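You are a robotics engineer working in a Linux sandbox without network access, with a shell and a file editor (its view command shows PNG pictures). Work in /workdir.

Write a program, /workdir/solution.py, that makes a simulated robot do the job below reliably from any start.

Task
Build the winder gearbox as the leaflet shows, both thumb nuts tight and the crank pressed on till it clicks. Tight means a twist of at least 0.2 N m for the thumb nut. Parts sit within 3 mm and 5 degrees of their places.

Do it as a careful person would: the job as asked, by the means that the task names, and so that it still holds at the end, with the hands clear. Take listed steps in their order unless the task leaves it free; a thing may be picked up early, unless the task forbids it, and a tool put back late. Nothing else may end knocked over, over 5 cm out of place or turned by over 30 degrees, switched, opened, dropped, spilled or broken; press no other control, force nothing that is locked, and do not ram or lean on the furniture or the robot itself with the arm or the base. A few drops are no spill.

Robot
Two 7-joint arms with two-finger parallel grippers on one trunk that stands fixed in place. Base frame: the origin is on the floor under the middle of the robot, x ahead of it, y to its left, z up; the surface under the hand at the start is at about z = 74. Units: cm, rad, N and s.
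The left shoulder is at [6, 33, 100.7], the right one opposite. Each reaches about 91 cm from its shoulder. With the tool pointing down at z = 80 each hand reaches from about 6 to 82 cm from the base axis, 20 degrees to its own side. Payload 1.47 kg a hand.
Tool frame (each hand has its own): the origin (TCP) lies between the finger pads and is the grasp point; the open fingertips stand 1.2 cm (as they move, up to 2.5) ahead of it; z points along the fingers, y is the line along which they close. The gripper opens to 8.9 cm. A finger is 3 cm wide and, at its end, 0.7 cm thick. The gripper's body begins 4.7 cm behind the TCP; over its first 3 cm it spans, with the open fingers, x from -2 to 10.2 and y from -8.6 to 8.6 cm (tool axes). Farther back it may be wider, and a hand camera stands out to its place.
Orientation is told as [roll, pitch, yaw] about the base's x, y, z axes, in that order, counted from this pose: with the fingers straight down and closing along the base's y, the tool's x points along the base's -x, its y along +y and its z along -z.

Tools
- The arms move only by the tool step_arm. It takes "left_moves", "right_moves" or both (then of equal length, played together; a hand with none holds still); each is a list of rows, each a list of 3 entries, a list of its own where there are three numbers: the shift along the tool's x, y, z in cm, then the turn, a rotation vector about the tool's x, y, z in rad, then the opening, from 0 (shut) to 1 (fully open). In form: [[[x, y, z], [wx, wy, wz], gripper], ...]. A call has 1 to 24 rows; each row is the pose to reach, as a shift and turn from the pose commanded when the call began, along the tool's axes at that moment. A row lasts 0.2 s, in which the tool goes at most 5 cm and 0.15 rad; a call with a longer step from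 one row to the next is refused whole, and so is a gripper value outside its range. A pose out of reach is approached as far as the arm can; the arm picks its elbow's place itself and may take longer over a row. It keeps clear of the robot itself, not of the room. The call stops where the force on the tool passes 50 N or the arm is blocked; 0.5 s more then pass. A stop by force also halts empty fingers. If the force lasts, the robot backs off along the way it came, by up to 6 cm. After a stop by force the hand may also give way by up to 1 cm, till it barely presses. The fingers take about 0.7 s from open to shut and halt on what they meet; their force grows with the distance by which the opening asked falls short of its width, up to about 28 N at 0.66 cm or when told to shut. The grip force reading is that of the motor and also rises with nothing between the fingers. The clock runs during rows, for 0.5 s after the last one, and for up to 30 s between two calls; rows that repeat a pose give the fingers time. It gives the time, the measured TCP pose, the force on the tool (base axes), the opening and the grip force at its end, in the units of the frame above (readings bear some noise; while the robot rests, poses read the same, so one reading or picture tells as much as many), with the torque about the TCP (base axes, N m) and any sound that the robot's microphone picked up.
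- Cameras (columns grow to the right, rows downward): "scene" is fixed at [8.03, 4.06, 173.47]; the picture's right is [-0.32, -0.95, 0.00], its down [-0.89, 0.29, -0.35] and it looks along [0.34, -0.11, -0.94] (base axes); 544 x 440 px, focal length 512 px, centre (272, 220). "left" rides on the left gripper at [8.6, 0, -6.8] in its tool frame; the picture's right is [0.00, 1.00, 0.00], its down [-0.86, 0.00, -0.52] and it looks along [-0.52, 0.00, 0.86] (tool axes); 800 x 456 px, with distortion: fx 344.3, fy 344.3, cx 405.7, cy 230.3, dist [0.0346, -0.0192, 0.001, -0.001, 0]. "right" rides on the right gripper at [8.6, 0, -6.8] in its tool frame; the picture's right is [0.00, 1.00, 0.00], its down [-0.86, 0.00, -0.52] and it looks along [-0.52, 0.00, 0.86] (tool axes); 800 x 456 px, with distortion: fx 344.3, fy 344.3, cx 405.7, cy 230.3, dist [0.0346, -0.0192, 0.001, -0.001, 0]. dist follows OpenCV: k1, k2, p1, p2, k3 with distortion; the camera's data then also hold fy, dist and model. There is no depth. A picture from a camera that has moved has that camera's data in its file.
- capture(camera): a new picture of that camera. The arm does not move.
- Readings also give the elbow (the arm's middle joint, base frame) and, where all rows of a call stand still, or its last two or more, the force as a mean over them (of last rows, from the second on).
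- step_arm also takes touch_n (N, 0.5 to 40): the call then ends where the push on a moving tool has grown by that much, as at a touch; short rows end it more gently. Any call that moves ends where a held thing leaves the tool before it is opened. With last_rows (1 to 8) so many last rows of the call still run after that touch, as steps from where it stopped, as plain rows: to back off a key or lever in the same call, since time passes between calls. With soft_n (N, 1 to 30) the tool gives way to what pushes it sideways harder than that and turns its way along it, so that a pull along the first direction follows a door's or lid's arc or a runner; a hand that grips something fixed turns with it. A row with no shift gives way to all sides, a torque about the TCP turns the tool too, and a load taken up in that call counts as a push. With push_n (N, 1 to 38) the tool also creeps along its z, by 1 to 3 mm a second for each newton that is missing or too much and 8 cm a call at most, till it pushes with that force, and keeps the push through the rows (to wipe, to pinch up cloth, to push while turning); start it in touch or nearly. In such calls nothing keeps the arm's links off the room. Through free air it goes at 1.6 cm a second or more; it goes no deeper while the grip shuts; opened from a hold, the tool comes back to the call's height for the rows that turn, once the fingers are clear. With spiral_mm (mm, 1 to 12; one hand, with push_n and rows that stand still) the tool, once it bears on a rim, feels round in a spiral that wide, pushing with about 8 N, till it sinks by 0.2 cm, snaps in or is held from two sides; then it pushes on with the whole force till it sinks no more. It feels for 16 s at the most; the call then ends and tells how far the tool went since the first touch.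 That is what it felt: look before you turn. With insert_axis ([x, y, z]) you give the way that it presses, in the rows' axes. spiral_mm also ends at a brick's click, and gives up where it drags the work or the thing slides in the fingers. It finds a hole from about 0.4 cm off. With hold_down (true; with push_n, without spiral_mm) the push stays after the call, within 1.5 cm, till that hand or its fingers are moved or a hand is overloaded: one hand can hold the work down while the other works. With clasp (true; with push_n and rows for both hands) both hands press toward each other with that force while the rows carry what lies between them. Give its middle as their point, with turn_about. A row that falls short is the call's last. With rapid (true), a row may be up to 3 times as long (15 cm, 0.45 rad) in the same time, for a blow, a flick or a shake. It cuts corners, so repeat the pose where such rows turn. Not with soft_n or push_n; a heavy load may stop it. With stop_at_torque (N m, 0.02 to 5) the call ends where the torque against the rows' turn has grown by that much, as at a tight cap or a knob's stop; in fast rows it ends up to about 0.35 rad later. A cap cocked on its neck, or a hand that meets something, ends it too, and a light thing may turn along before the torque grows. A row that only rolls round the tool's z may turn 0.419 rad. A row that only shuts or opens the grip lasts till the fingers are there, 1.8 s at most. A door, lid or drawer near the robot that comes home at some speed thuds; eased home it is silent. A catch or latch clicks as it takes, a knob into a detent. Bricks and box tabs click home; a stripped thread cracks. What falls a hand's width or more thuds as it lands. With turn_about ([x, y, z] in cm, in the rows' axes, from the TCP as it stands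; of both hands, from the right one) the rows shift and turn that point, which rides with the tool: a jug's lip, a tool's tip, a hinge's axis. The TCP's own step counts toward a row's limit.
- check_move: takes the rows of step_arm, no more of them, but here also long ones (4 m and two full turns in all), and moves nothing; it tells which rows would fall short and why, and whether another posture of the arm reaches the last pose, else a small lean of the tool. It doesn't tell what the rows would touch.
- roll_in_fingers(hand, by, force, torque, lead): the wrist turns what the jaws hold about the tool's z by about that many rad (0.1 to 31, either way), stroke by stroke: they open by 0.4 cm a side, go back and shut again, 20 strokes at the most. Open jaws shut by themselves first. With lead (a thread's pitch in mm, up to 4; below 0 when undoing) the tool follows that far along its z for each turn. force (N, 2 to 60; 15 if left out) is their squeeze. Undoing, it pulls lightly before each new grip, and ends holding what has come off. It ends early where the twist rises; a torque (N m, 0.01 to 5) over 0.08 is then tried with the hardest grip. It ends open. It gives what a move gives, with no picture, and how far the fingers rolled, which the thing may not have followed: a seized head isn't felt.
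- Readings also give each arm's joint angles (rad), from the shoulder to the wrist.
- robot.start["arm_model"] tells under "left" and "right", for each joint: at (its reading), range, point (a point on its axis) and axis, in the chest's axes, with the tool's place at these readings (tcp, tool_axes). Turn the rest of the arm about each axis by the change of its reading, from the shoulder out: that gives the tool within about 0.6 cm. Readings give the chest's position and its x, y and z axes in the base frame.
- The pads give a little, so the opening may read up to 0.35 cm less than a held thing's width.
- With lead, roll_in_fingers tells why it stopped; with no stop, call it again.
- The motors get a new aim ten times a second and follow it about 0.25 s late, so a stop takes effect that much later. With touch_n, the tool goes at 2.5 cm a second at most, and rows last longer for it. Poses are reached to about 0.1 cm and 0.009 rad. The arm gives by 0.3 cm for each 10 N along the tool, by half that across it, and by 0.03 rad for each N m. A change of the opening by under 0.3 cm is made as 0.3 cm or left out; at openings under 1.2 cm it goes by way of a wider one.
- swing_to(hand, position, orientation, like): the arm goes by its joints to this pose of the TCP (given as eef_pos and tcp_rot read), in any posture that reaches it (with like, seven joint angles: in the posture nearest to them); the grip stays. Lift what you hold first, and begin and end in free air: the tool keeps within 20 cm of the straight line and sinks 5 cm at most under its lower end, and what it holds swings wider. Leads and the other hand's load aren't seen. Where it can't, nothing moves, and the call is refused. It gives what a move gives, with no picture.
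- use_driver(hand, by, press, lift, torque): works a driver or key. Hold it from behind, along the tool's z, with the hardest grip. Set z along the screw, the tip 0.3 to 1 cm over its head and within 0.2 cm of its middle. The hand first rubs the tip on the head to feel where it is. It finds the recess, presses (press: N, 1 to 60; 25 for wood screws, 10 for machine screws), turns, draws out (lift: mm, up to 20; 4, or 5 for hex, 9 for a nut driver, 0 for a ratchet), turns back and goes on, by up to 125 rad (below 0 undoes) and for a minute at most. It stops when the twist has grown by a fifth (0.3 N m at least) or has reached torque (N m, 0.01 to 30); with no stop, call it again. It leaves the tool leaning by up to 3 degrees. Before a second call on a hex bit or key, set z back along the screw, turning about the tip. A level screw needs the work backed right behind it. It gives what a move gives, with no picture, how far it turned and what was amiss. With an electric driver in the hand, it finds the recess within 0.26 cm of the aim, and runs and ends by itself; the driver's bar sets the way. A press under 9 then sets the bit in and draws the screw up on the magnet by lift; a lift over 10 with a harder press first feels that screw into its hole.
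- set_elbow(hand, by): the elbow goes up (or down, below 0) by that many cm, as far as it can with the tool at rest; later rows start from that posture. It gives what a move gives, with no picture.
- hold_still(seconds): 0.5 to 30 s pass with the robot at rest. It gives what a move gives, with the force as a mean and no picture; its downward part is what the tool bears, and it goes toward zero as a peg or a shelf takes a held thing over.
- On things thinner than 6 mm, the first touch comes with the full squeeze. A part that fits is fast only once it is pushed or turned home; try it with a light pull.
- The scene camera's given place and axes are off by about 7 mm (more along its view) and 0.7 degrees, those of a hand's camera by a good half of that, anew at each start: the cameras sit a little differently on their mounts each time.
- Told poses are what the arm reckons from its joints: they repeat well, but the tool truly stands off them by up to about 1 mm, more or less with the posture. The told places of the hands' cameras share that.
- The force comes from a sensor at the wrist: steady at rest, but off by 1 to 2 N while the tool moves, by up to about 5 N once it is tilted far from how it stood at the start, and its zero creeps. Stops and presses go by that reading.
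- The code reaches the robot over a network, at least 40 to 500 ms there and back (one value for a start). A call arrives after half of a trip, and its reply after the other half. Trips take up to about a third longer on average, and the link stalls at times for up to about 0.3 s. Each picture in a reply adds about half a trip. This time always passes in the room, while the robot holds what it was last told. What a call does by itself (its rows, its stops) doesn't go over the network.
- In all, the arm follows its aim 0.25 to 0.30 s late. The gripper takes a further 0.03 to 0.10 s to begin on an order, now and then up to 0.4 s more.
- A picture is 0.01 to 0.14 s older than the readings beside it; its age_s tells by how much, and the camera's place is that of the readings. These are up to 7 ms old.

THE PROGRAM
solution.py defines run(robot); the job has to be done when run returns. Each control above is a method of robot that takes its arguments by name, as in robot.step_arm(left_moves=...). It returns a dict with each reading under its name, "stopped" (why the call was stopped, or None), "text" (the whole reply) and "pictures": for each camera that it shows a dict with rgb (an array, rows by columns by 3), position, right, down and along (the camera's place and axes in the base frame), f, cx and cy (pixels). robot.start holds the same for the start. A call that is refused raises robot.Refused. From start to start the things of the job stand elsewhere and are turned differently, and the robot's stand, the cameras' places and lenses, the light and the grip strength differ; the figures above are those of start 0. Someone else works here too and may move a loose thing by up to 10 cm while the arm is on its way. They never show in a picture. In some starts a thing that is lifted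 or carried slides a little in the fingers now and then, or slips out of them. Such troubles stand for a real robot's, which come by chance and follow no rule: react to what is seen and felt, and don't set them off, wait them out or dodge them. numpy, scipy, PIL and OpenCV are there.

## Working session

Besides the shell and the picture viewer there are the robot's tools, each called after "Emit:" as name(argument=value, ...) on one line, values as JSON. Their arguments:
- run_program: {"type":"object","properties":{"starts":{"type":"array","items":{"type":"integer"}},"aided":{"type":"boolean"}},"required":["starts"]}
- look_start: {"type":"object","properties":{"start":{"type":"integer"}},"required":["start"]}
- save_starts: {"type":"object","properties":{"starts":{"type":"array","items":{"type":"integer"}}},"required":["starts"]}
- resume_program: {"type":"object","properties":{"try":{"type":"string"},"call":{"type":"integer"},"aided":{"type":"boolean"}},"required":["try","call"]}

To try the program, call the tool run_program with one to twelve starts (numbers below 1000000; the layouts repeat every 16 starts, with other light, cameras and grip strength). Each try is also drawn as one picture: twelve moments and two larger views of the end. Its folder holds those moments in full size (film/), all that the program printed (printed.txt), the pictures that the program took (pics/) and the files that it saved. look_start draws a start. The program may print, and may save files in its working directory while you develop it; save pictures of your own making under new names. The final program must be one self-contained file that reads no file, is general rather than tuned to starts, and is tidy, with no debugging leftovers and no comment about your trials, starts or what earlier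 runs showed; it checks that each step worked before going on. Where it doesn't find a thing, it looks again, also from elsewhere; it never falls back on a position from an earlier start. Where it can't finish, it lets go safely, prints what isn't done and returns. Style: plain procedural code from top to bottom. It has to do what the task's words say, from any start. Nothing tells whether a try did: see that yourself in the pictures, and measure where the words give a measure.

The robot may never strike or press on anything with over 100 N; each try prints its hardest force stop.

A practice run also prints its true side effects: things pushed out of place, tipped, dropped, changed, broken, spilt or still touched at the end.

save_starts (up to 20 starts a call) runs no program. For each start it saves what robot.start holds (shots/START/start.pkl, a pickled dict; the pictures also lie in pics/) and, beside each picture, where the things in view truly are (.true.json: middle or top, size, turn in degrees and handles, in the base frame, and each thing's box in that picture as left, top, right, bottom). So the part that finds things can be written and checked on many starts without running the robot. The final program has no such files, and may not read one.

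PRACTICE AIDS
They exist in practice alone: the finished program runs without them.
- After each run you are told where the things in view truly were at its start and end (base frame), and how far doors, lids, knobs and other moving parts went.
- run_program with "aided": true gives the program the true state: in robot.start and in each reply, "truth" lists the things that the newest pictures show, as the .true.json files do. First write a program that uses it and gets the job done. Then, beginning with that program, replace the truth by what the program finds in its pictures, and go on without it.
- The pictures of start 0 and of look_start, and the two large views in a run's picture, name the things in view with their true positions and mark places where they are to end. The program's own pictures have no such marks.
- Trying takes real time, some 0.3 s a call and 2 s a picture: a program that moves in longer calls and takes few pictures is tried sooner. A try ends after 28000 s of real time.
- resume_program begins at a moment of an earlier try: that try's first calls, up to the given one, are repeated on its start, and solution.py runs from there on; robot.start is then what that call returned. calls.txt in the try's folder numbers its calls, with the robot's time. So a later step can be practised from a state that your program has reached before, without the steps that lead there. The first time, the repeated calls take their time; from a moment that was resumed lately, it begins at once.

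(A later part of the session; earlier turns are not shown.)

```bash
cd /workdir && wc -l src/*.py && cat src/10_geometry.py src/20_shapes.py
```

```text
   96 src/10_geometry.py
  109 src/20_shapes.py
  238 src/30_views.py
  238 src/35_finding.py
   86 src/40_arm.py
   90 src/45_room.py
  201 src/50_moves.py
  216 src/55_survey.py
  411 src/60_fetching.py
  294 src/70_fitting.py
 1979 total
"""Builds the winder gearbox: bearings, gears, spacers, plate, thumb nuts and crank."""
import itertools

import cv2
import numpy as np
from scipy.optimize import least_squares
from scipy.spatial import cKDTree
from scipy.spatial.transform import Rotation

# ---------------------------------------------------------------------------------------------
# Frames (4 x 4 matrices; cm and rad)
# ---------------------------------------------------------------------------------------------

UP = np.array([0.0, 0.0, 1.0])
FINGERS_DOWN = np.diag([-1.0, 1.0, -1.0])


def unit(v):
    return np.asarray(v, float) / max(np.linalg.norm(v), 1e-9)


def wrap(angle):
    return (angle + np.pi) % (2 * np.pi) - np.pi


def cross(a, b):
    return np.array([a[1] * b[2] - a[2] * b[1], a[2] * b[0] - a[0] * b[2], a[0] * b[1] - a[1] * b[0]])


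def turn(rotvec):
    return cv2.Rodrigues(np.asarray(rotvec, float))[0]


def rotvec_of(R):
    return Rotation.from_matrix(R).as_rotvec()


def turn_between(a, b):
    """The shortest rotation that takes the unit vector a to the unit vector b."""
    axis = cross(a, b)
    if np.linalg.norm(axis) < 1e-9 and a @ b < 0:
        return turn(np.pi * unit(cross(a, [0.6, 0.8, 0.1])))
    return turn(unit(axis) * np.arctan2(np.linalg.norm(axis), a @ b))


def angle_between(a, b):
    return np.arctan2(np.linalg.norm(cross(a, b)), a @ b)


def heading(v):
    return np.arctan2(v[1], v[0])


def level(angle):
    return np.array([np.cos(angle), np.sin(angle), 0.0])


def frame(place=(0, 0, 0), axes=None):
    T = np.eye(4)
    T[:3, 3] = place
    if axes is not None:
        T[:3, :3] = axes
    return T


def inverse(T):
    return frame(-T[:3, :3].T @ T[:3, 3], T[:3, :3].T)


def apply(T, points):
    return np.asarray(points, float) @ T[:3, :3].T + T[:3, 3]


def shifted(T, by):
    return frame(T[:3, 3] + by, T[:3, :3])


def turned(T, R, pivot):
    return frame(pivot + R @ (T[:3, 3] - pivot), R @ T[:3, :3])


def mean_pose(poses):
    poses = np.array(poses)
    return frame(poses[:, :3, 3].mean(0), Rotation.from_matrix(poses[:, :3, :3]).mean().as_matrix())


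def tool_axes(yaw, lean=(0, 0, 0)):
    """Fingers down and turned by yaw, then leaned by a level rotation vector."""
    return turn(lean) @ turn(UP * yaw) @ FINGERS_DOWN


def yaw_and_lean(axes):
    lean = turn_between(UP, -axes[:, 2])
    return heading((lean.T @ axes @ FINGERS_DOWN)[:, 0]), rotvec_of(lean)


# ---------------------------------------------------------------------------------------------
# The parts. Each has its origin in the middle of its underside and its axis along z.
# ---------------------------------------------------------------------------------------------

TABLE_Z = 74.0
SEAT_PITCH, STUD_PITCH = 3.63, 8.26
SOLE_TOP, BLOCK_TOP, STUD_TOP = 1.0, 2.0, 7.5
DOT_SIDE, DOT_TOP = -3.33, 1.03
GEARS = ("spool pinion", "double gear", "crank gear")
DISCS = ("bearing", "thumb nut")


def circle(radius, z, x=0.0, y=0.0, count=32):
    a = np.arange(count) * 2 * np.pi / count
    return np.c_[x + radius * np.cos(a), y + radius * np.sin(a), np.full(count, z)]


def drum(radius, z0, z1, x=0.0, bevel=0.0):
    rings = [circle(radius, z0 + bevel, x), circle(radius, z1 - bevel, x)]
    if bevel:
        rings += [circle(radius - bevel, z0, x), circle(radius - bevel, z1, x)]
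    return np.vstack(rings)


def slab(length, width, corner, z0, z1):
    return np.vstack([circle(corner, z, sx * (length / 2 - corner), sy * (width / 2 - corner), 20)
                      for z in (z0, z1) for sx in (-1, 1) for sy in (-1, 1)])


def wheel(count, tip, z0, z1):
    """A disc and its teeth, which run to a ridge at both ends."""
    root = tip - 0.45
    tooth = [(r, side * half, z) for r, half in ((root - 0.05, 0.19), (tip - 0.2, 0.15), (tip, 0.08))
             for side in (-1, 1) for z in (z0 + 0.15, z1 - 0.15)]
    tooth += [(r, 0.0, z) for r in (root, tip) for z in (z0, z1)]
    return [drum(root, z0, z1)] + [np.array(tooth) @ turn(UP * 2 * np.pi * k / count).T for k in range(count)]


def knurled(count, tip, height):
    rib = np.array([(r, side * half, z) for r, half in ((tip - 0.13, 0.14), (tip, 0.05)) for side in (-1, 1) for z in (0, height)])
    return [drum(tip - 0.09, 0, height)] + [rib @ turn(UP * 2 * np.pi * k / count).T for k in range(count)]


def shaft(length):
    return [drum(0.485, 0, length, bevel=0.1), drum(0.7, 0.9, 4.55)]


# Convex pieces whose union is the part.
PIECES = {
    "bearing": [drum(1.3, 0, 0.8)],
    "thumb nut": knurled(20, 1.4, 1.2),
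    "spacer": [drum(0.8, 0, 4.0)],
    "spool pinion": shaft(6.05) + wheel(12, 1.38, 1.2, 2.2),
    "double gear": shaft(6.05) + wheel(24, 2.6, 1.2, 2.2) + wheel(12, 1.38, 2.1, 3.6),
    "crank gear": shaft(7.9) + wheel(24, 2.6, 2.45, 3.45),
    "plate": [slab(18.8, 4.4, 1.0, 0, 0.9)],
    "crank": [drum(1.0, 0, 1.35, bevel=0.04),
              np.vstack([drum(radius, 1.24, 1.98, x, bevel=0.04) for radius, x in ((1.0, 0), (0.8, 4.2))]),
              drum(0.73, 1.8, 4.6, 4.2, bevel=0.12)],
}
# The same with smooth wheels.
BULK = dict(PIECES, **{"thumb nut": [drum(1.38, 0, 1.2)],
                       "spool pinion": shaft(6.05) + [drum(1.33, 1.2, 2.2)],
                       "double gear": shaft(6.05) + [drum(2.55, 1.2, 2.2), drum(1.33, 2.2, 3.6)],
                       "crank gear": shaft(7.9) + [drum(2.55, 2.45, 3.45)]})
COLOUR = {"bearing": "red", "thumb nut": "brass", "spacer": "white", "spool pinion": "yellow",
          "double gear": "teal", "crank gear": "orange", "plate": "purple", "crank": "orange"}
TEETH = {"thumb nut": 20, "spool pinion": 12, "double gear": 12, "crank gear": 24}

# The base's x runs from its CRANK end to its SPOOL end, its coloured dots lie toward -y.
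SOLE = slab(21.95, 8.93, 0.5, 0, SOLE_TOP)
BLOCK = slab(18.8, 4.4, 1.0, SOLE_TOP, BLOCK_TOP)
STUDS = [drum(0.42, BLOCK_TOP, STUD_TOP, side * STUD_PITCH) for side in (-1, 1)]
DOTS = {"orange": -SEAT_PITCH, "teal": 0.0, "yellow": SEAT_PITCH}


def body_of(kind):
    return np.vstack(BULK[kind])


def height_of(kind):
    return body_of(kind)[:, 2].max()


def fingertip(width):
    """How far the fingertips stand ahead of the TCP at this opening."""
    return np.sqrt(5.5 ** 2 - (width / 2 - 0.93) ** 2) - 2.99


def gripper_boxes(width):
    """The gripper as boxes (lowest corner, highest corner) in the tool frame, fingers first."""
    tip, y = fingertip(width), width / 2
    half = [((-1.5, y, tip - 4.1), (1.5, y + 0.7, tip)),
            ((-0.8, y, tip - 4.2), (0.8, y + 1.3, tip - 1.0)),
            ((-1.5, y + 0.1, -5.0), (1.5, y + 1.8, tip - 4.0)),
            ((-0.8, y + 1.0, -7.0), (0.8, y + 3.4, tip - 5.0)),
            ((-0.8, y + 2.0, -8.5), (0.8, min(y + 5.1, 8.7), tip - 6.2))]
    mirrored = [((lo[0], -hi[1], lo[2]), (hi[0], -lo[1], hi[2])) for lo, hi in half]
    body = [((-2.6, -5.2, -8.0), (2.6, 5.2, -4.7)), ((-3.9, -5.2, -17.0), (3.9, 5.2, -8.0)),
            ((-5.9, -1.8, -12.4), (-3.0, 1.8, -8.0)), ((7.0, -1.4, -10.2), (10.6, 1.4, -6.4)),
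            ((3.0, -0.6, -13.0), (8.0, 0.6, -9.0))]
    return np.array(half + mirrored + body, float)


def box_corners(boxes):
    pick = np.array([(i, j, k) for i in (0, 1) for j in (0, 1) for k in (0, 1)])
    return boxes[:, pick, np.arange(3)]
```

```bash
cd /workdir && cat src/30_views.py src/35_finding.py
```

```text
# ---------------------------------------------------------------------------------------------
# Pictures, and fitting a shape's outline to their edges
# ---------------------------------------------------------------------------------------------

# Middle and half width of the hue (degrees), and the least saturation.
HUES = {"red": (0, 15, 0.28), "orange": (24, 12, 0.30), "brass": (42, 13, 0.38), "yellow": (48, 14, 0.36),
        "teal": (186, 20, 0.22), "purple": (260, 32, 0.22)}


def make_view(picture, correction, balance, tool, width):
    told = frame(picture["position"],
                 Rotation.from_matrix(np.array([picture[k] for k in ("right", "down", "along")]).T).as_matrix())
    rgb = cv2.GaussianBlur(picture["rgb"].astype(np.float32) / 255, (0, 0), 0.6) * np.float32(balance)
    lens = np.array([[picture["f"], 0, picture["cx"]], [0, picture.get("fy", picture["f"]), picture["cy"]], [0, 0, 1]])
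    return {"told": told, "pose": told @ correction, "rgb": rgb, "lens": lens,
            "dist": np.array(picture.get("dist", np.zeros(5)), float), "tool": tool, "width": width, "maps": {}}


def white_balance(views):
    """The gains that make the brightest things in the views, paper for the most part, a light grey."""
    colours = np.vstack([view["rgb"][::4, ::4].reshape(-1, 3) for view in views])
    lightness = colours.min(1)
    return [0.76, 0.75, 0.735] / np.median(colours[lightness >= np.percentile(lightness, 93)], 0)


def project(view, points):
    X = (np.asarray(points, float) - view["pose"][:3, 3]) @ view["pose"][:3, :3]
    depth = np.maximum(X[..., 2], 0.5)
    x, y = X[..., 0] / depth, X[..., 1] / depth
    k1, k2, p1, p2, k3 = view["dist"]
    r2 = np.minimum(x * x + y * y, 2.2)
    gain = 1 + r2 * (k1 + r2 * (k2 + r2 * k3))
    K = view["lens"]
    return np.stack([(x * gain + 2 * p1 * x * y + p2 * (r2 + 2 * x * x)) * K[0, 0] + K[0, 2],
                     (y * gain + p1 * (r2 + 2 * y * y) + 2 * p2 * x * y) * K[1, 1] + K[1, 2]], -1)


def rays(view, pixels):
    x = cv2.undistortPoints(np.array(pixels, float).reshape(-1, 1, 2), view["lens"], view["dist"]).reshape(-1, 2)
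    return np.c_[x, np.ones(len(x))] @ view["pose"][:3, :3].T


def on_plane(view, pixels, z):
    eye, d = view["pose"][:3, 3], rays(view, pixels)
    return eye + d * (z - eye[2]) / np.minimum(d[:, 2:], -1e-3)


def in_picture(view, pixels, margin=0):
    rows, columns = view["rgb"].shape[:2]
    return ((pixels[..., 0] >= margin) & (pixels[..., 0] <= columns - 1 - margin)
            & (pixels[..., 1] >= margin) & (pixels[..., 1] <= rows - 1 - margin))


def sample(image, pixels):
    grid = np.asarray(pixels, np.float32).reshape(len(pixels), -1, 2)
    values = [cv2.remap(image, part[..., 0], part[..., 1], cv2.INTER_LINEAR, borderMode=cv2.BORDER_REPLICATE)
              for part in np.array_split(grid, 1 + len(grid) // 30000)]
    return np.concatenate(values).reshape(pixels.shape[:-1] + image.shape[2:])


def ramp(x, low, high):
    return np.clip((x - low) / (high - low), 0, 1)


def colour_map(view, colour):
    """How well each pixel matches a colour, from 0 to 1."""
    maps = view["maps"]
    if "hsv" not in maps:
        maps["hsv"] = cv2.split(cv2.cvtColor(view["rgb"], cv2.COLOR_RGB2HSV))
    if colour not in maps:
        hue, saturation, value = maps["hsv"]
        if colour in HUES:
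            middle, half, least = HUES[colour]
            off = np.abs((hue - middle + 180) % 360 - 180)
            maps[colour] = (ramp(off, half + 4, half - 4) * ramp(saturation, 0.6 * least, 1.4 * least)
                            * ramp(value, 0.03, 0.08))
        elif colour == "green":
            r, g, b = cv2.split(view["rgb"] + 0.02)
            maps[colour] = ramp(np.log(g / np.maximum(r, b)), 0.04, 0.14)
        elif colour == "grey":
            maps[colour] = 1 - colour_map(view, "green")
        elif colour == "bright":
            maps[colour] = np.log(view["rgb"].mean(2) + 0.04)
        elif colour == "any":
            maps[colour] = np.log(view["rgb"] + 0.1) * 0.7
        elif colour == "dark":
            maps[colour] = -colour_map(view, "bright")
        elif colour == "white":
            maps[colour] = 0.6 * np.log(view["rgb"].min(2) + 0.04) - 0.5 * colour_map(view, "green")
    return maps[colour]


def draw_pieces(mask, view, T, pieces, origin=(0, 0), scale=1.0):
    for piece in pieces:
        pixels = (project(view, apply(T, piece)) - origin) * scale
        hull = cv2.convexHull(np.clip(pixels * 16, -1e6, 1e6).astype(np.int32))
        cv2.fillConvexPoly(mask, hull, 1, cv2.LINE_8, 4)
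    return mask


def hidden_mask(view, blockers=()):
    """The pixels behind the hand's own fingers or behind other shapes, given as (pose, pieces)."""
    if "fingers" not in view["maps"]:
        view["maps"]["fingers"] = draw_pieces(np.zeros(view["rgb"].shape[:2], np.uint8), view, view["tool"],
                                              box_corners(gripper_boxes(view["width"])[:11]))
    mask = view["maps"]["fingers"].copy()
    for T, pieces in blockers:
        draw_pieces(mask, view, T, pieces)
    return cv2.dilate(mask, np.ones((5, 5), np.uint8))


def silhouette(view, T, pieces, covered_by=(), spacing=2.5):
    """Points of the pieces (in their own frame) on their outline in the picture, with outward normals."""
    starts, ends = [], []
    for piece in pieces:
        hull = cv2.convexHull(project(view, apply(T, piece)).astype(np.float32), returnPoints=False).ravel()
        starts.append(piece[hull])
        ends.append(piece[np.roll(hull, -1)])
    starts, ends = np.vstack(starts), np.vstack(ends)
    a, b = project(view, apply(T, starts)), project(view, apply(T, ends))
    length = np.linalg.norm(b - a, axis=1) + 1e-9
    passed = np.cumsum(length)
    marks = np.arange(spacing / 2, passed[-1], max(spacing, passed[-1] / 3000))
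    edge = np.searchsorted(passed, marks)
    points = ends[edge] + (starts - ends)[edge] * ((passed[edge] - marks) / length[edge])[:, None]
    normals = ((b - a) / length[:, None])[edge][:, ::-1] * [1, -1]
    if len(pieces) + len(covered_by) > 1:
        pixels = project(view, apply(T, points))
        low = np.clip(pixels.min(0) - 4, -50, 900)
        size = ((np.clip(pixels.max(0) + 4, low + 1, 950) - low) * 3).astype(int) + 1
        mask = draw_pieces(np.zeros(size[::-1], np.uint8), view, T, list(pieces) + list(covered_by), low, 3)
        free = np.ones(len(points), bool)
        for out in (0.6, 2.0):
            at = np.clip(np.round((pixels + normals * out - low) * 3).astype(int), 0, size - 1)
            free &= mask[at[:, 1], at[:, 0]] == 0
        points, normals = points[free], normals[free]
    return points, normals


def ring_edge(view, T, radius, z, x=0.0, y=0.0, inward=False, spacing=2.0):
    points, normals = silhouette(view, T, [circle(radius, z, x, y, 64)], spacing=spacing)
    return points, -normals if inward else normals


def outline(view, kind, T):
    """The edges that a shape shows, as (points, normals, the colour on their inner side)."""
    if kind == "base":
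        points, normals = silhouette(view, T, [SOLE], STUDS + [BLOCK], 10.0)
        upper = points[:, 2] > SOLE_TOP - 0.01
        return ([ring_edge(view, T, 0.49, DOT_TOP, x, DOT_SIDE) + (colour,) for colour, x in DOTS.items()]
                + [silhouette(view, T, [BLOCK], STUDS, 8.0) + ("dark",), (points[upper], normals[upper], "grey")])
    height = PIECES[kind][0][:, 2].max()
    face = height if apply(inverse(T), view["pose"][:3, 3])[2] > height / 2 else 0.0
    if kind == "bearing":
        seal = abs(face - 0.015)
        return [ring_edge(view, T, 1.11, seal) + ("red",), ring_edge(view, T, 0.7, seal, inward=True) + ("red",)]
    if kind == "thumb nut":
        return [silhouette(view, T, PIECES[kind], spacing=3.5) + ("any",),
                ring_edge(view, T, 0.43, face, inward=True, spacing=1.5) + ("bright",)]
    if kind == "spacer":
        points, normals = silhouette(view, T, PIECES[kind])
        beyond = np.abs(points[:, 2] - face) > 0.01
        return [(points[beyond], normals[beyond], "any"), ring_edge(view, T, 0.8, face) + ("any",),
                ring_edge(view, T, 0.43, face, inward=True) + ("any",)]
    if kind == "crank":
        hub, arm, handle = PIECES[kind]
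        return [silhouette(view, T, [hub, arm], [handle]) + ("orange",),
                silhouette(view, T, [handle], [hub, arm]) + ("dark",)]
    if kind == "plate":
        holes = [(1.35, x) for x in DOTS.values()] + [(0.46, side * STUD_PITCH) for side in (-1, 1)]
        return ([silhouette(view, T, PIECES[kind], spacing=6.0) + ("any",)]
                + [ring_edge(view, T, radius, height, x, spacing=5.0) + ("any",) for radius, x in holes])
    return [silhouette(view, T, PIECES[kind], spacing=2.0) + (COLOUR[kind],)]


def find_edges(view, pixels, normals, colour, reach):
    """Along each normal: the offset at which the colour ends, and whether it does end there."""
    steps = np.arange(-reach - 3, reach + 3.1, 0.5)
    line = pixels[:, None] + normals[:, None] * steps[:, None]
    profile = sample(colour_map(view, colour), line)
    drop = profile[:, 4:-8] - profile[:, 8:-4]
    if colour == "any":
        drop = np.linalg.norm(drop, axis=2)
    best = np.argmax(drop * np.exp(-0.5 * (steps[6:-6] / reach) ** 2), 1)
    rows = np.arange(len(pixels))
    found = drop[rows, best] > (0.25 if colour in HUES else 0.10)
    window = sample(view["rgb"], line)[rows[:, None], best[:, None] + 6 + np.arange(-4, 5)]
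    change = np.einsum("nkc,nc->nk", np.diff(window, axis=1), window[:, -1] - window[:, 0])
    weight = np.maximum(change, 0) ** 2 + 1e-12
    return steps[best + 6] + weight @ np.arange(-1.75, 2, 0.5) / weight.sum(1), found


def match_outline(view, kind, T, hidden, reach):
    """The outline's visible points, their normals, the edge pixels found for them and which were found."""
    matches = [(np.zeros((0, 3)), np.zeros((0, 2)), np.zeros((0, 2)), np.zeros(0, bool))]
    for points, normals, colour in outline(view, kind, T):
        pixels = project(view, apply(T, points))
        seen = in_picture(view, pixels, 4)
        seen[seen] = hidden[pixels[seen, 1].astype(int), pixels[seen, 0].astype(int)] == 0
        if seen.any():
            offset, found = find_edges(view, pixels[seen], normals[seen], colour, reach)
            matches.append((points[seen], normals[seen], pixels[seen] + normals[seen] * offset[:, None], found))
    return [np.concatenate(column) for column in zip(*matches)]


def fit_pose(views, kind, T, doubt, reaches=(8, 4, 2, 2), axes=None, pivot=None, blockers=()):
    """Moves a shape onto its edges in the views. doubt: how far the pose may be off, as shifts along and
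    turns about the axes. Returns the pose, the share of the outline that fits and its count of points."""
    axes = T[:3, :3] if axes is None else axes
    pivot = apply(T, PIECES[kind][0].mean(0) if kind in PIECES else np.zeros(3)) if pivot is None else pivot
    doubt = np.maximum(np.array(doubt, float), 1e-6)
    hidden = [hidden_mask(view, blockers) for view in views]

    def moved(d):
        return shifted(turned(T, turn(axes @ d[3:]), pivot), axes @ d[:3])

    def misses(d, matches):
        pose = moved(d)
        return np.concatenate([((project(view, apply(pose, points)) - edges) * normals).sum(1)
                               for view, (points, normals, edges, _) in zip(views, matches)])

    d = np.zeros(6)
    for reach in reaches:
        matches = [match_outline(view, kind, moved(d), mask, reach) for view, mask in zip(views, hidden)]
        found = np.concatenate([m[3] for m in matches])
        if found.sum() < 8:
            return T, 0.0, len(found)
        miss = misses(d, matches)
        J = np.stack([misses(d + 1e-4 * e, matches) - miss for e in np.eye(6)], 1) / 1e-4
        step = np.zeros(6)
        for scale in (reach, reach / 2, reach / 4, reach / 4):
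            weight = found / (1 + ((miss + J @ step) / max(scale, 0.5)) ** 2) ** 2
            step = -np.linalg.solve(J.T @ (J * weight[:, None]) + np.diag(doubt ** -2),
                                    J.T @ (weight * miss) + d / doubt ** 2)
        d = d + step
    return moved(d), np.mean(found & (np.abs(misses(d, matches)) < 1.0)), len(found)


# ---------------------------------------------------------------------------------------------
# Finding the base and the parts in pictures
# ---------------------------------------------------------------------------------------------

# The tilts (degrees, about its x) in which each part can rest, and the area (cm2) that its colour covers.
RESTS = {"bearing": (0,), "thumb nut": (0,), "spacer": (0, 90), "spool pinion": (0, 103), "double gear": (0, 31, 118),
         "crank gear": (0, 50, 116), "plate": (0,), "crank": (90, -90)}
AREAS = {"bearing": (0.6, 4), "thumb nut": (2, 11), "spacer": (1.2, 11), "spool pinion": (3, 16), "double gear": (8, 34),
         "crank gear": (8, 36), "plate": (25, 130), "crank": (3, 16)}


def patch_map(view, colour):
    """Like colour_map; white counts where it stands out from its surroundings."""
    if colour != "white":
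        return colour_map(view, colour)
    if "white patches" not in view["maps"]:
        size = int(3.2 * view["lens"][0, 0] / max(view["pose"][2, 3] - TABLE_Z - 4, 8)) | 1
        raised = cv2.morphologyEx(colour_map(view, colour), cv2.MORPH_TOPHAT, np.ones((size, size), np.uint8))
        view["maps"]["white patches"] = ramp(raised, 0.2, 0.5) * ramp(view["maps"]["hsv"][1], 0.36, 0.22)
    return view["maps"]["white patches"]


def patches(view, colour, z, least, most):
    """The middles (pixels) of the patches of a colour that would cover such an area at height z."""
    mask = ((patch_map(view, colour) > 0.5) & (hidden_mask(view) == 0)).astype(np.uint8)
    _, _, stats, middles = cv2.connectedComponentsWithStats(cv2.morphologyEx(mask, cv2.MORPH_CLOSE, np.ones((3, 3), np.uint8)))
    if len(middles) < 2:
        return np.zeros((0, 2))
    d = rays(view, middles[1:])
    depth = (z - view["pose"][2, 3]) / np.minimum(d[:, 2], -1e-3)
    area = stats[1:, cv2.CC_STAT_AREA] * (depth / view["lens"][0, 0]) ** 2 / np.linalg.norm(d, axis=1)
    return middles[1:][(area > least) & (area < most) & (stats[1:, cv2.CC_STAT_AREA] >= 6)]


def base_guesses(view):
    """Poses of the base that would explain three coloured dots in a row."""
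    z = TABLE_Z + DOT_TOP
    dots = [patches(view, colour, z, 0.2, 1.3) for colour in DOTS]
    if min(map(len, dots)) == 0:
        return []
    first, middle, last = [on_plane(view, pixels, z) for pixels in dots]
    rows = [(a, b, c) for a in first for b in middle if np.linalg.norm(a - b) < 1.2 * SEAT_PITCH for c in last
            if abs(np.linalg.norm(c - a) - 2 * SEAT_PITCH) < 0.5 and np.linalg.norm((a + c) / 2 - b) < 0.25]
    return [frame(b, turn(UP * heading(c - a))) @ frame((0, -DOT_SIDE, -DOT_TOP)) for a, b, c in rows]


def spot_base(view):
    """The bare base's pose in one view, or None."""
    best, least = None, 0.55
    for guess in base_guesses(view):
        T, share, count = fit_pose([view], "base", guess, (0.3, 0.3, 0.4, 0.01, 0.01, 0.03), (5, 3, 2))
        if share > least and count > 50:
            best, least = T, share
    return best


def calibrate(views):
    """How one hand's camera really sits on its mount, and the base's pose as that hand finds it."""
    sightings = [(view, T) for view, T in zip(views, map(spot_base, views)) if T is not None]
    if len(sightings) < 3:
        return None
    first, x = sightings[-1][1], np.zeros(9)
    doubt = np.array([0.5] * 3 + [0.006] * 3 + [2, 2, 0.1])

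    def poses(x):
        return (frame(x[:3], turn(x[3:6])),
                frame((first[0, 3] + x[6], first[1, 3] + x[7], TABLE_Z), turn(UP * (heading(first[:, 0]) + x[8]))))

    def misses(x, matches):
        (correction, base), result = poses(x), [3 * x / doubt]
        for (view, _), (points, normals, edges, found) in zip(sightings, matches):
            pixels = project(dict(view, pose=view["told"] @ correction), apply(base, points))
            result.append(((pixels - edges) * normals).sum(1)[found])
        return np.concatenate(result)

    matches = [match_outline(view, "base", T, hidden_mask(view), 2) for view, T in sightings]
    return poses(least_squares(misses, x, loss="soft_l1", x_scale=doubt, args=(matches,)).x)


def inner_points(kind):
    """Points of a part that show its colour from any side."""
    if kind in DISCS:
        return circle(0.87, PIECES[kind][0][:, 2].max(), count=12)
    if kind == "spacer":
        return np.vstack([circle(0.62, 4.0, count=8)] + [circle(0.35, z, count=3) for z in (0.5, 1.5, 2.5, 3.2)])
    pieces = BULK[kind][:2] if kind == "crank" else BULK[kind]
    points = np.vstack([p - 0.25 * np.clip((p - p.mean(0)) / (np.ptp(p, axis=0) / 2), -1, 1) for p in pieces])
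    return np.vstack([points[::7]] + [(p[::31] + p.mean(0)) / 2 for p in pieces])


def resting_poses(kind):
    """The ways in which a part can rest on the table, each with the middle of its colour over the origin."""
    poses = []
    for tilt in RESTS[kind]:
        for yaw in np.arange(24) * np.pi / 12 if tilt or kind in ("plate", "crank") else [0.0]:
            R = turn(UP * yaw) @ turn([np.radians(tilt), 0, 0])
            middle = R @ inner_points(kind).mean(0)
            poses.append(frame((-middle[0], -middle[1], TABLE_Z - (body_of(kind) @ R[2]).min()), R))
    return np.array(poses)


def middle_of(kind, T):
    return apply(T, inner_points(kind).mean(0))


def settled(kind, T):
    """The pose in which a part that is about at T would rest on the table."""
    spin = turn(UP * (heading(T[2, :2]) - np.pi / 2) * (kind not in ("plate", "crank")))
    ups = [spin @ [0, np.sin(tilt), np.cos(tilt)] for tilt in np.radians(RESTS[kind] + (90, 180) * (kind in DISCS))]
    T = turned(T, turn_between(T[:3, :3] @ max(ups, key=lambda up: up @ T[2, :3]), UP), middle_of(kind, T))
    return shifted(T, UP * (TABLE_Z - apply(T, body_of(kind))[:, 2].min()))


def rests_flat(kind, T):
    """Whether a pose is a plain one on a level support."""
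    if kind == "crank":
        return np.abs(T[2, [0, 2]]).max() < 0.1
    if kind in GEARS + ("spacer",) and T[2, 2] > 0.999999:
        return True
    return kind not in GEARS and np.abs(settled(kind, T) - T).max() < 0.01


def fit_part(views, kind, T, *manner):
    """Like fit_pose, trying teeth in every phase, which the pose that it returns leaves out."""
    if kind not in TEETH:
        return fit_pose(views, kind, T, *manner)[:2]
    fits = [fit_pose(views, kind, T @ frame(axes=turn(UP * phase)), *manner)
            for phase in np.arange(0, 2 * np.pi / TEETH[kind] - 0.01, np.pi / 24)]
    best, share, _ = max(fits, key=lambda fit: fit[1])
    return frame(best[:3, 3], turn_between(T[:3, 2], best[:3, 2]) @ T[:3, :3]), share


def refine(views, kind, T, slack=1.0):
    """Fits a resting part closely, flat on the table unless it clearly leans on something.
    Returns its pose and the share of its outline that fits."""
    spin, flat = 0.2 * (kind not in ("bearing", "spacer")), rests_flat(kind, T)
    if not flat:
        doubt, axes = (slack, slack, slack, 0.15, 0.15, spin), None
    elif kind != "crank" and abs(T[2, 2]) < 0.5:
        doubt, axes = (slack, slack, 0, 0, 0, 0.2), np.eye(3)
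    else:
        lean, height = 0.06 * (kind == "crank"), 0.15 * (kind in GEARS + ("crank", "spacer"))
        doubt, axes = (slack, slack, height, lean, lean, spin), turn(UP * heading(T[:3, 0]))
    reaches = (16, 8, 8, 4, 2, 2) if kind == "plate" else (8, 4, 2, 2)
    T, share = fit_part(views, kind, T, doubt, reaches, axes, middle_of(kind, T))
    rest = settled(kind, T)
    if not flat and rests_flat(kind, rest) and np.abs(rest - T).max() < 1.0:
        rest, fitting = refine(views, kind, rest, slack)
        if fitting > share - 0.04:
            return rest, fitting
    return T, share


def table_guesses(views, kind):
    """Poses on the table in which a part would explain a patch of its colour."""
    rests = resting_poses(kind)
    heights = rests[:, 2, :3] @ inner_points(kind).mean(0) + rests[:, 2, 3]
    guesses = [np.zeros((0, 4, 4))]
    for view in views:
        for pixel in patches(view, COLOUR[kind], heights.mean(), *AREAS[kind]):
            eye, d = view["pose"][:3, 3], rays(view, pixel)[0]
            poses = rests.copy()
            poses[:, :2, 3] += (eye + d * (heights[:, None] - eye[2]) / d[2])[:, :2]
            guesses.append(poses)
    return np.concatenate(guesses)


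def stray_guesses(views, kind):
    """Poses at any slant, where the lines of sight to patches of the part's colour meet."""
    least, most = AREAS[kind]
    lines = [(view["pose"][:3, 3], unit(rays(view, pixel)[0])) for view in views
             for pixel in patches(view, COLOUR[kind], TABLE_Z + 2, 0.4 * least, 2 * most)]
    meetings = []
    for (a, u), (b, v) in itertools.combinations(lines, 2):
        if u @ v < 0.97 and np.linalg.norm(a - b) > 1:
            s, t = np.linalg.solve([[1, -u @ v], [u @ v, -1]], [(b - a) @ u, (b - a) @ v])
            meetings.append((np.linalg.norm(a + s * u - b - t * v), (a + s * u + b + t * v) / 2))
    middles = []
    for gap, point in sorted(meetings, key=lambda meeting: meeting[0]):
        if gap < 0.25 * np.sqrt(most) and 0 < point[2] - TABLE_Z < 11 and all(np.linalg.norm(point - m) > 0.3 for m in middles):
            middles.append(point)
    tilts = np.arange({"plate": 3, "bearing": 7, "thumb nut": 7, "spacer": 7}.get(kind, 13)) * np.pi / 12
    spins = np.arange({"plate": 12, "crank": 24}.get(kind, 1)) * np.pi / 12
    slants = [turn(tilt * level(way)) for tilt in tilts for way in np.arange(0, 6.28, np.pi / 12 / max(np.sin(tilt), 0.01))]
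    poses = np.array([frame(axes=slant @ turn(UP * spin)) @ frame(-inner_points(kind).mean(0)) for slant in slants for spin in spins])
    guesses = (np.array([frame(m) for m in middles[:30000 // len(poses)]]).reshape(-1, 1, 4, 4) @ poses).reshape(-1, 4, 4)
    return guesses[(guesses[:, 2, :3] @ body_of(kind)[::5].T).min(1) + guesses[:, 2, 3] > TABLE_Z - 0.6]


def spacer_guesses(views, base):
    """Poses on the base, which is much of a spacer's colour, in which a spacer's rim and sides would run along edges."""
    rests = resting_poses("spacer")[:13]
    places = np.array([(x, y, BLOCK_TOP if abs(x) < 9.4 and abs(y) < 2.2 else SOLE_TOP)
                       for x in np.arange(-11, 11.1, 0.25) for y in np.arange(-4.5, 4.6, 0.25)])
    poses = np.concatenate([base @ frame(place - TABLE_Z * UP) @ rests for place in places])
    axes, contrast = poses[:, None, :3, 2], np.zeros(len(poses))
    for view in views:
        sight = poses[:, None, :3, 3] + 2 * axes - view["pose"][:3, 3]
        across = np.cross(axes, sight)
        across /= np.linalg.norm(across, axis=2, keepdims=True)
        radial = circle(1, 0, count=8) @ poses[:, :3, :3].transpose(0, 2, 1)
        outward = np.concatenate([radial] + [across, -across] * 4, 1)
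        heights = np.c_[np.repeat(4.0 * ((sight * axes).sum(2) < 0), 8, 1), np.tile(np.arange(8) * 0.45 + 0.4, (len(poses), 1))]
        inner, outer = [project(view, poses[:, None, :3, 3] + heights[..., None] * axes + radius * outward) for radius in (0.62, 0.98)]
        bright = colour_map(view, "bright")
        step = np.abs(sample(bright, inner) - sample(bright, outer)) * sample(patch_map(view, "white"), inner)
        contrast += (ramp(step, 0.03, 0.2) * in_picture(view, inner)).mean(1)
    return poses[np.argsort(-contrast)[:25]]


def best_fits(views, kind, guesses, count):
    """Fits the guesses that match the part's colour best, at so many places. Returns (score, pose), the best first."""
    if len(guesses) == 0:
        return []
    points = inner_points(kind) @ guesses[:, :3, :3].transpose(0, 2, 1) + guesses[:, None, :3, 3]
    middles, hits, sights = points.mean(1), [], []
    for view in views:
        pixels = project(view, points)
        near = 25 / np.maximum(np.linalg.norm(middles - view["pose"][:3, 3], axis=1), 25)
        seen = near[:, None] * in_picture(view, pixels) * (sample(hidden_mask(view), pixels) == 0)
        hits.append((seen * sample(patch_map(view, COLOUR[kind]), pixels)).mean(1))
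        sights.append(seen.mean(1))
    match, found = np.sum(hits, 0) / (np.sum(sights, 0) + 0.1), []
    while match.max() > 0.3 and len(found) < count:
        here = np.linalg.norm(middles - middles[match.argmax()], axis=1) < (6 if kind == "plate" else 2.2)
        best_views = [views[k] for k in np.argsort([-hit[match.argmax()] for hit in hits])[:4]]
        untried, fits = match * here, []
        while untried.max() > 0.3 and len(fits) < 6 and max([0] + [fit[0] for fit in fits]) < 0.85:
            upright = untried * (guesses[:, 2, 2] > 0.999)
            k = np.argmax(upright if upright.max() > 0.7 * untried.max() else untried)
            T, share = refine(best_views, kind, guesses[k])
            sunk = apply(T, body_of(kind))[:, 2].min() < TABLE_Z - 0.35
            fits.append((0.0 if sunk else np.sqrt(share * match[k]), T))
            untried[np.linalg.norm(points - points[k], axis=2).max(1) < 0.9] = 0
            untried[np.abs(guesses[:, :3, :3] - guesses[k, :3, :3]).max((1, 2)) < 0.1] = 0
        found.append(max(fits, key=lambda fit: fit[0]))
        match[here] = 0
    return sorted(found, key=lambda fit: -fit[0])
```

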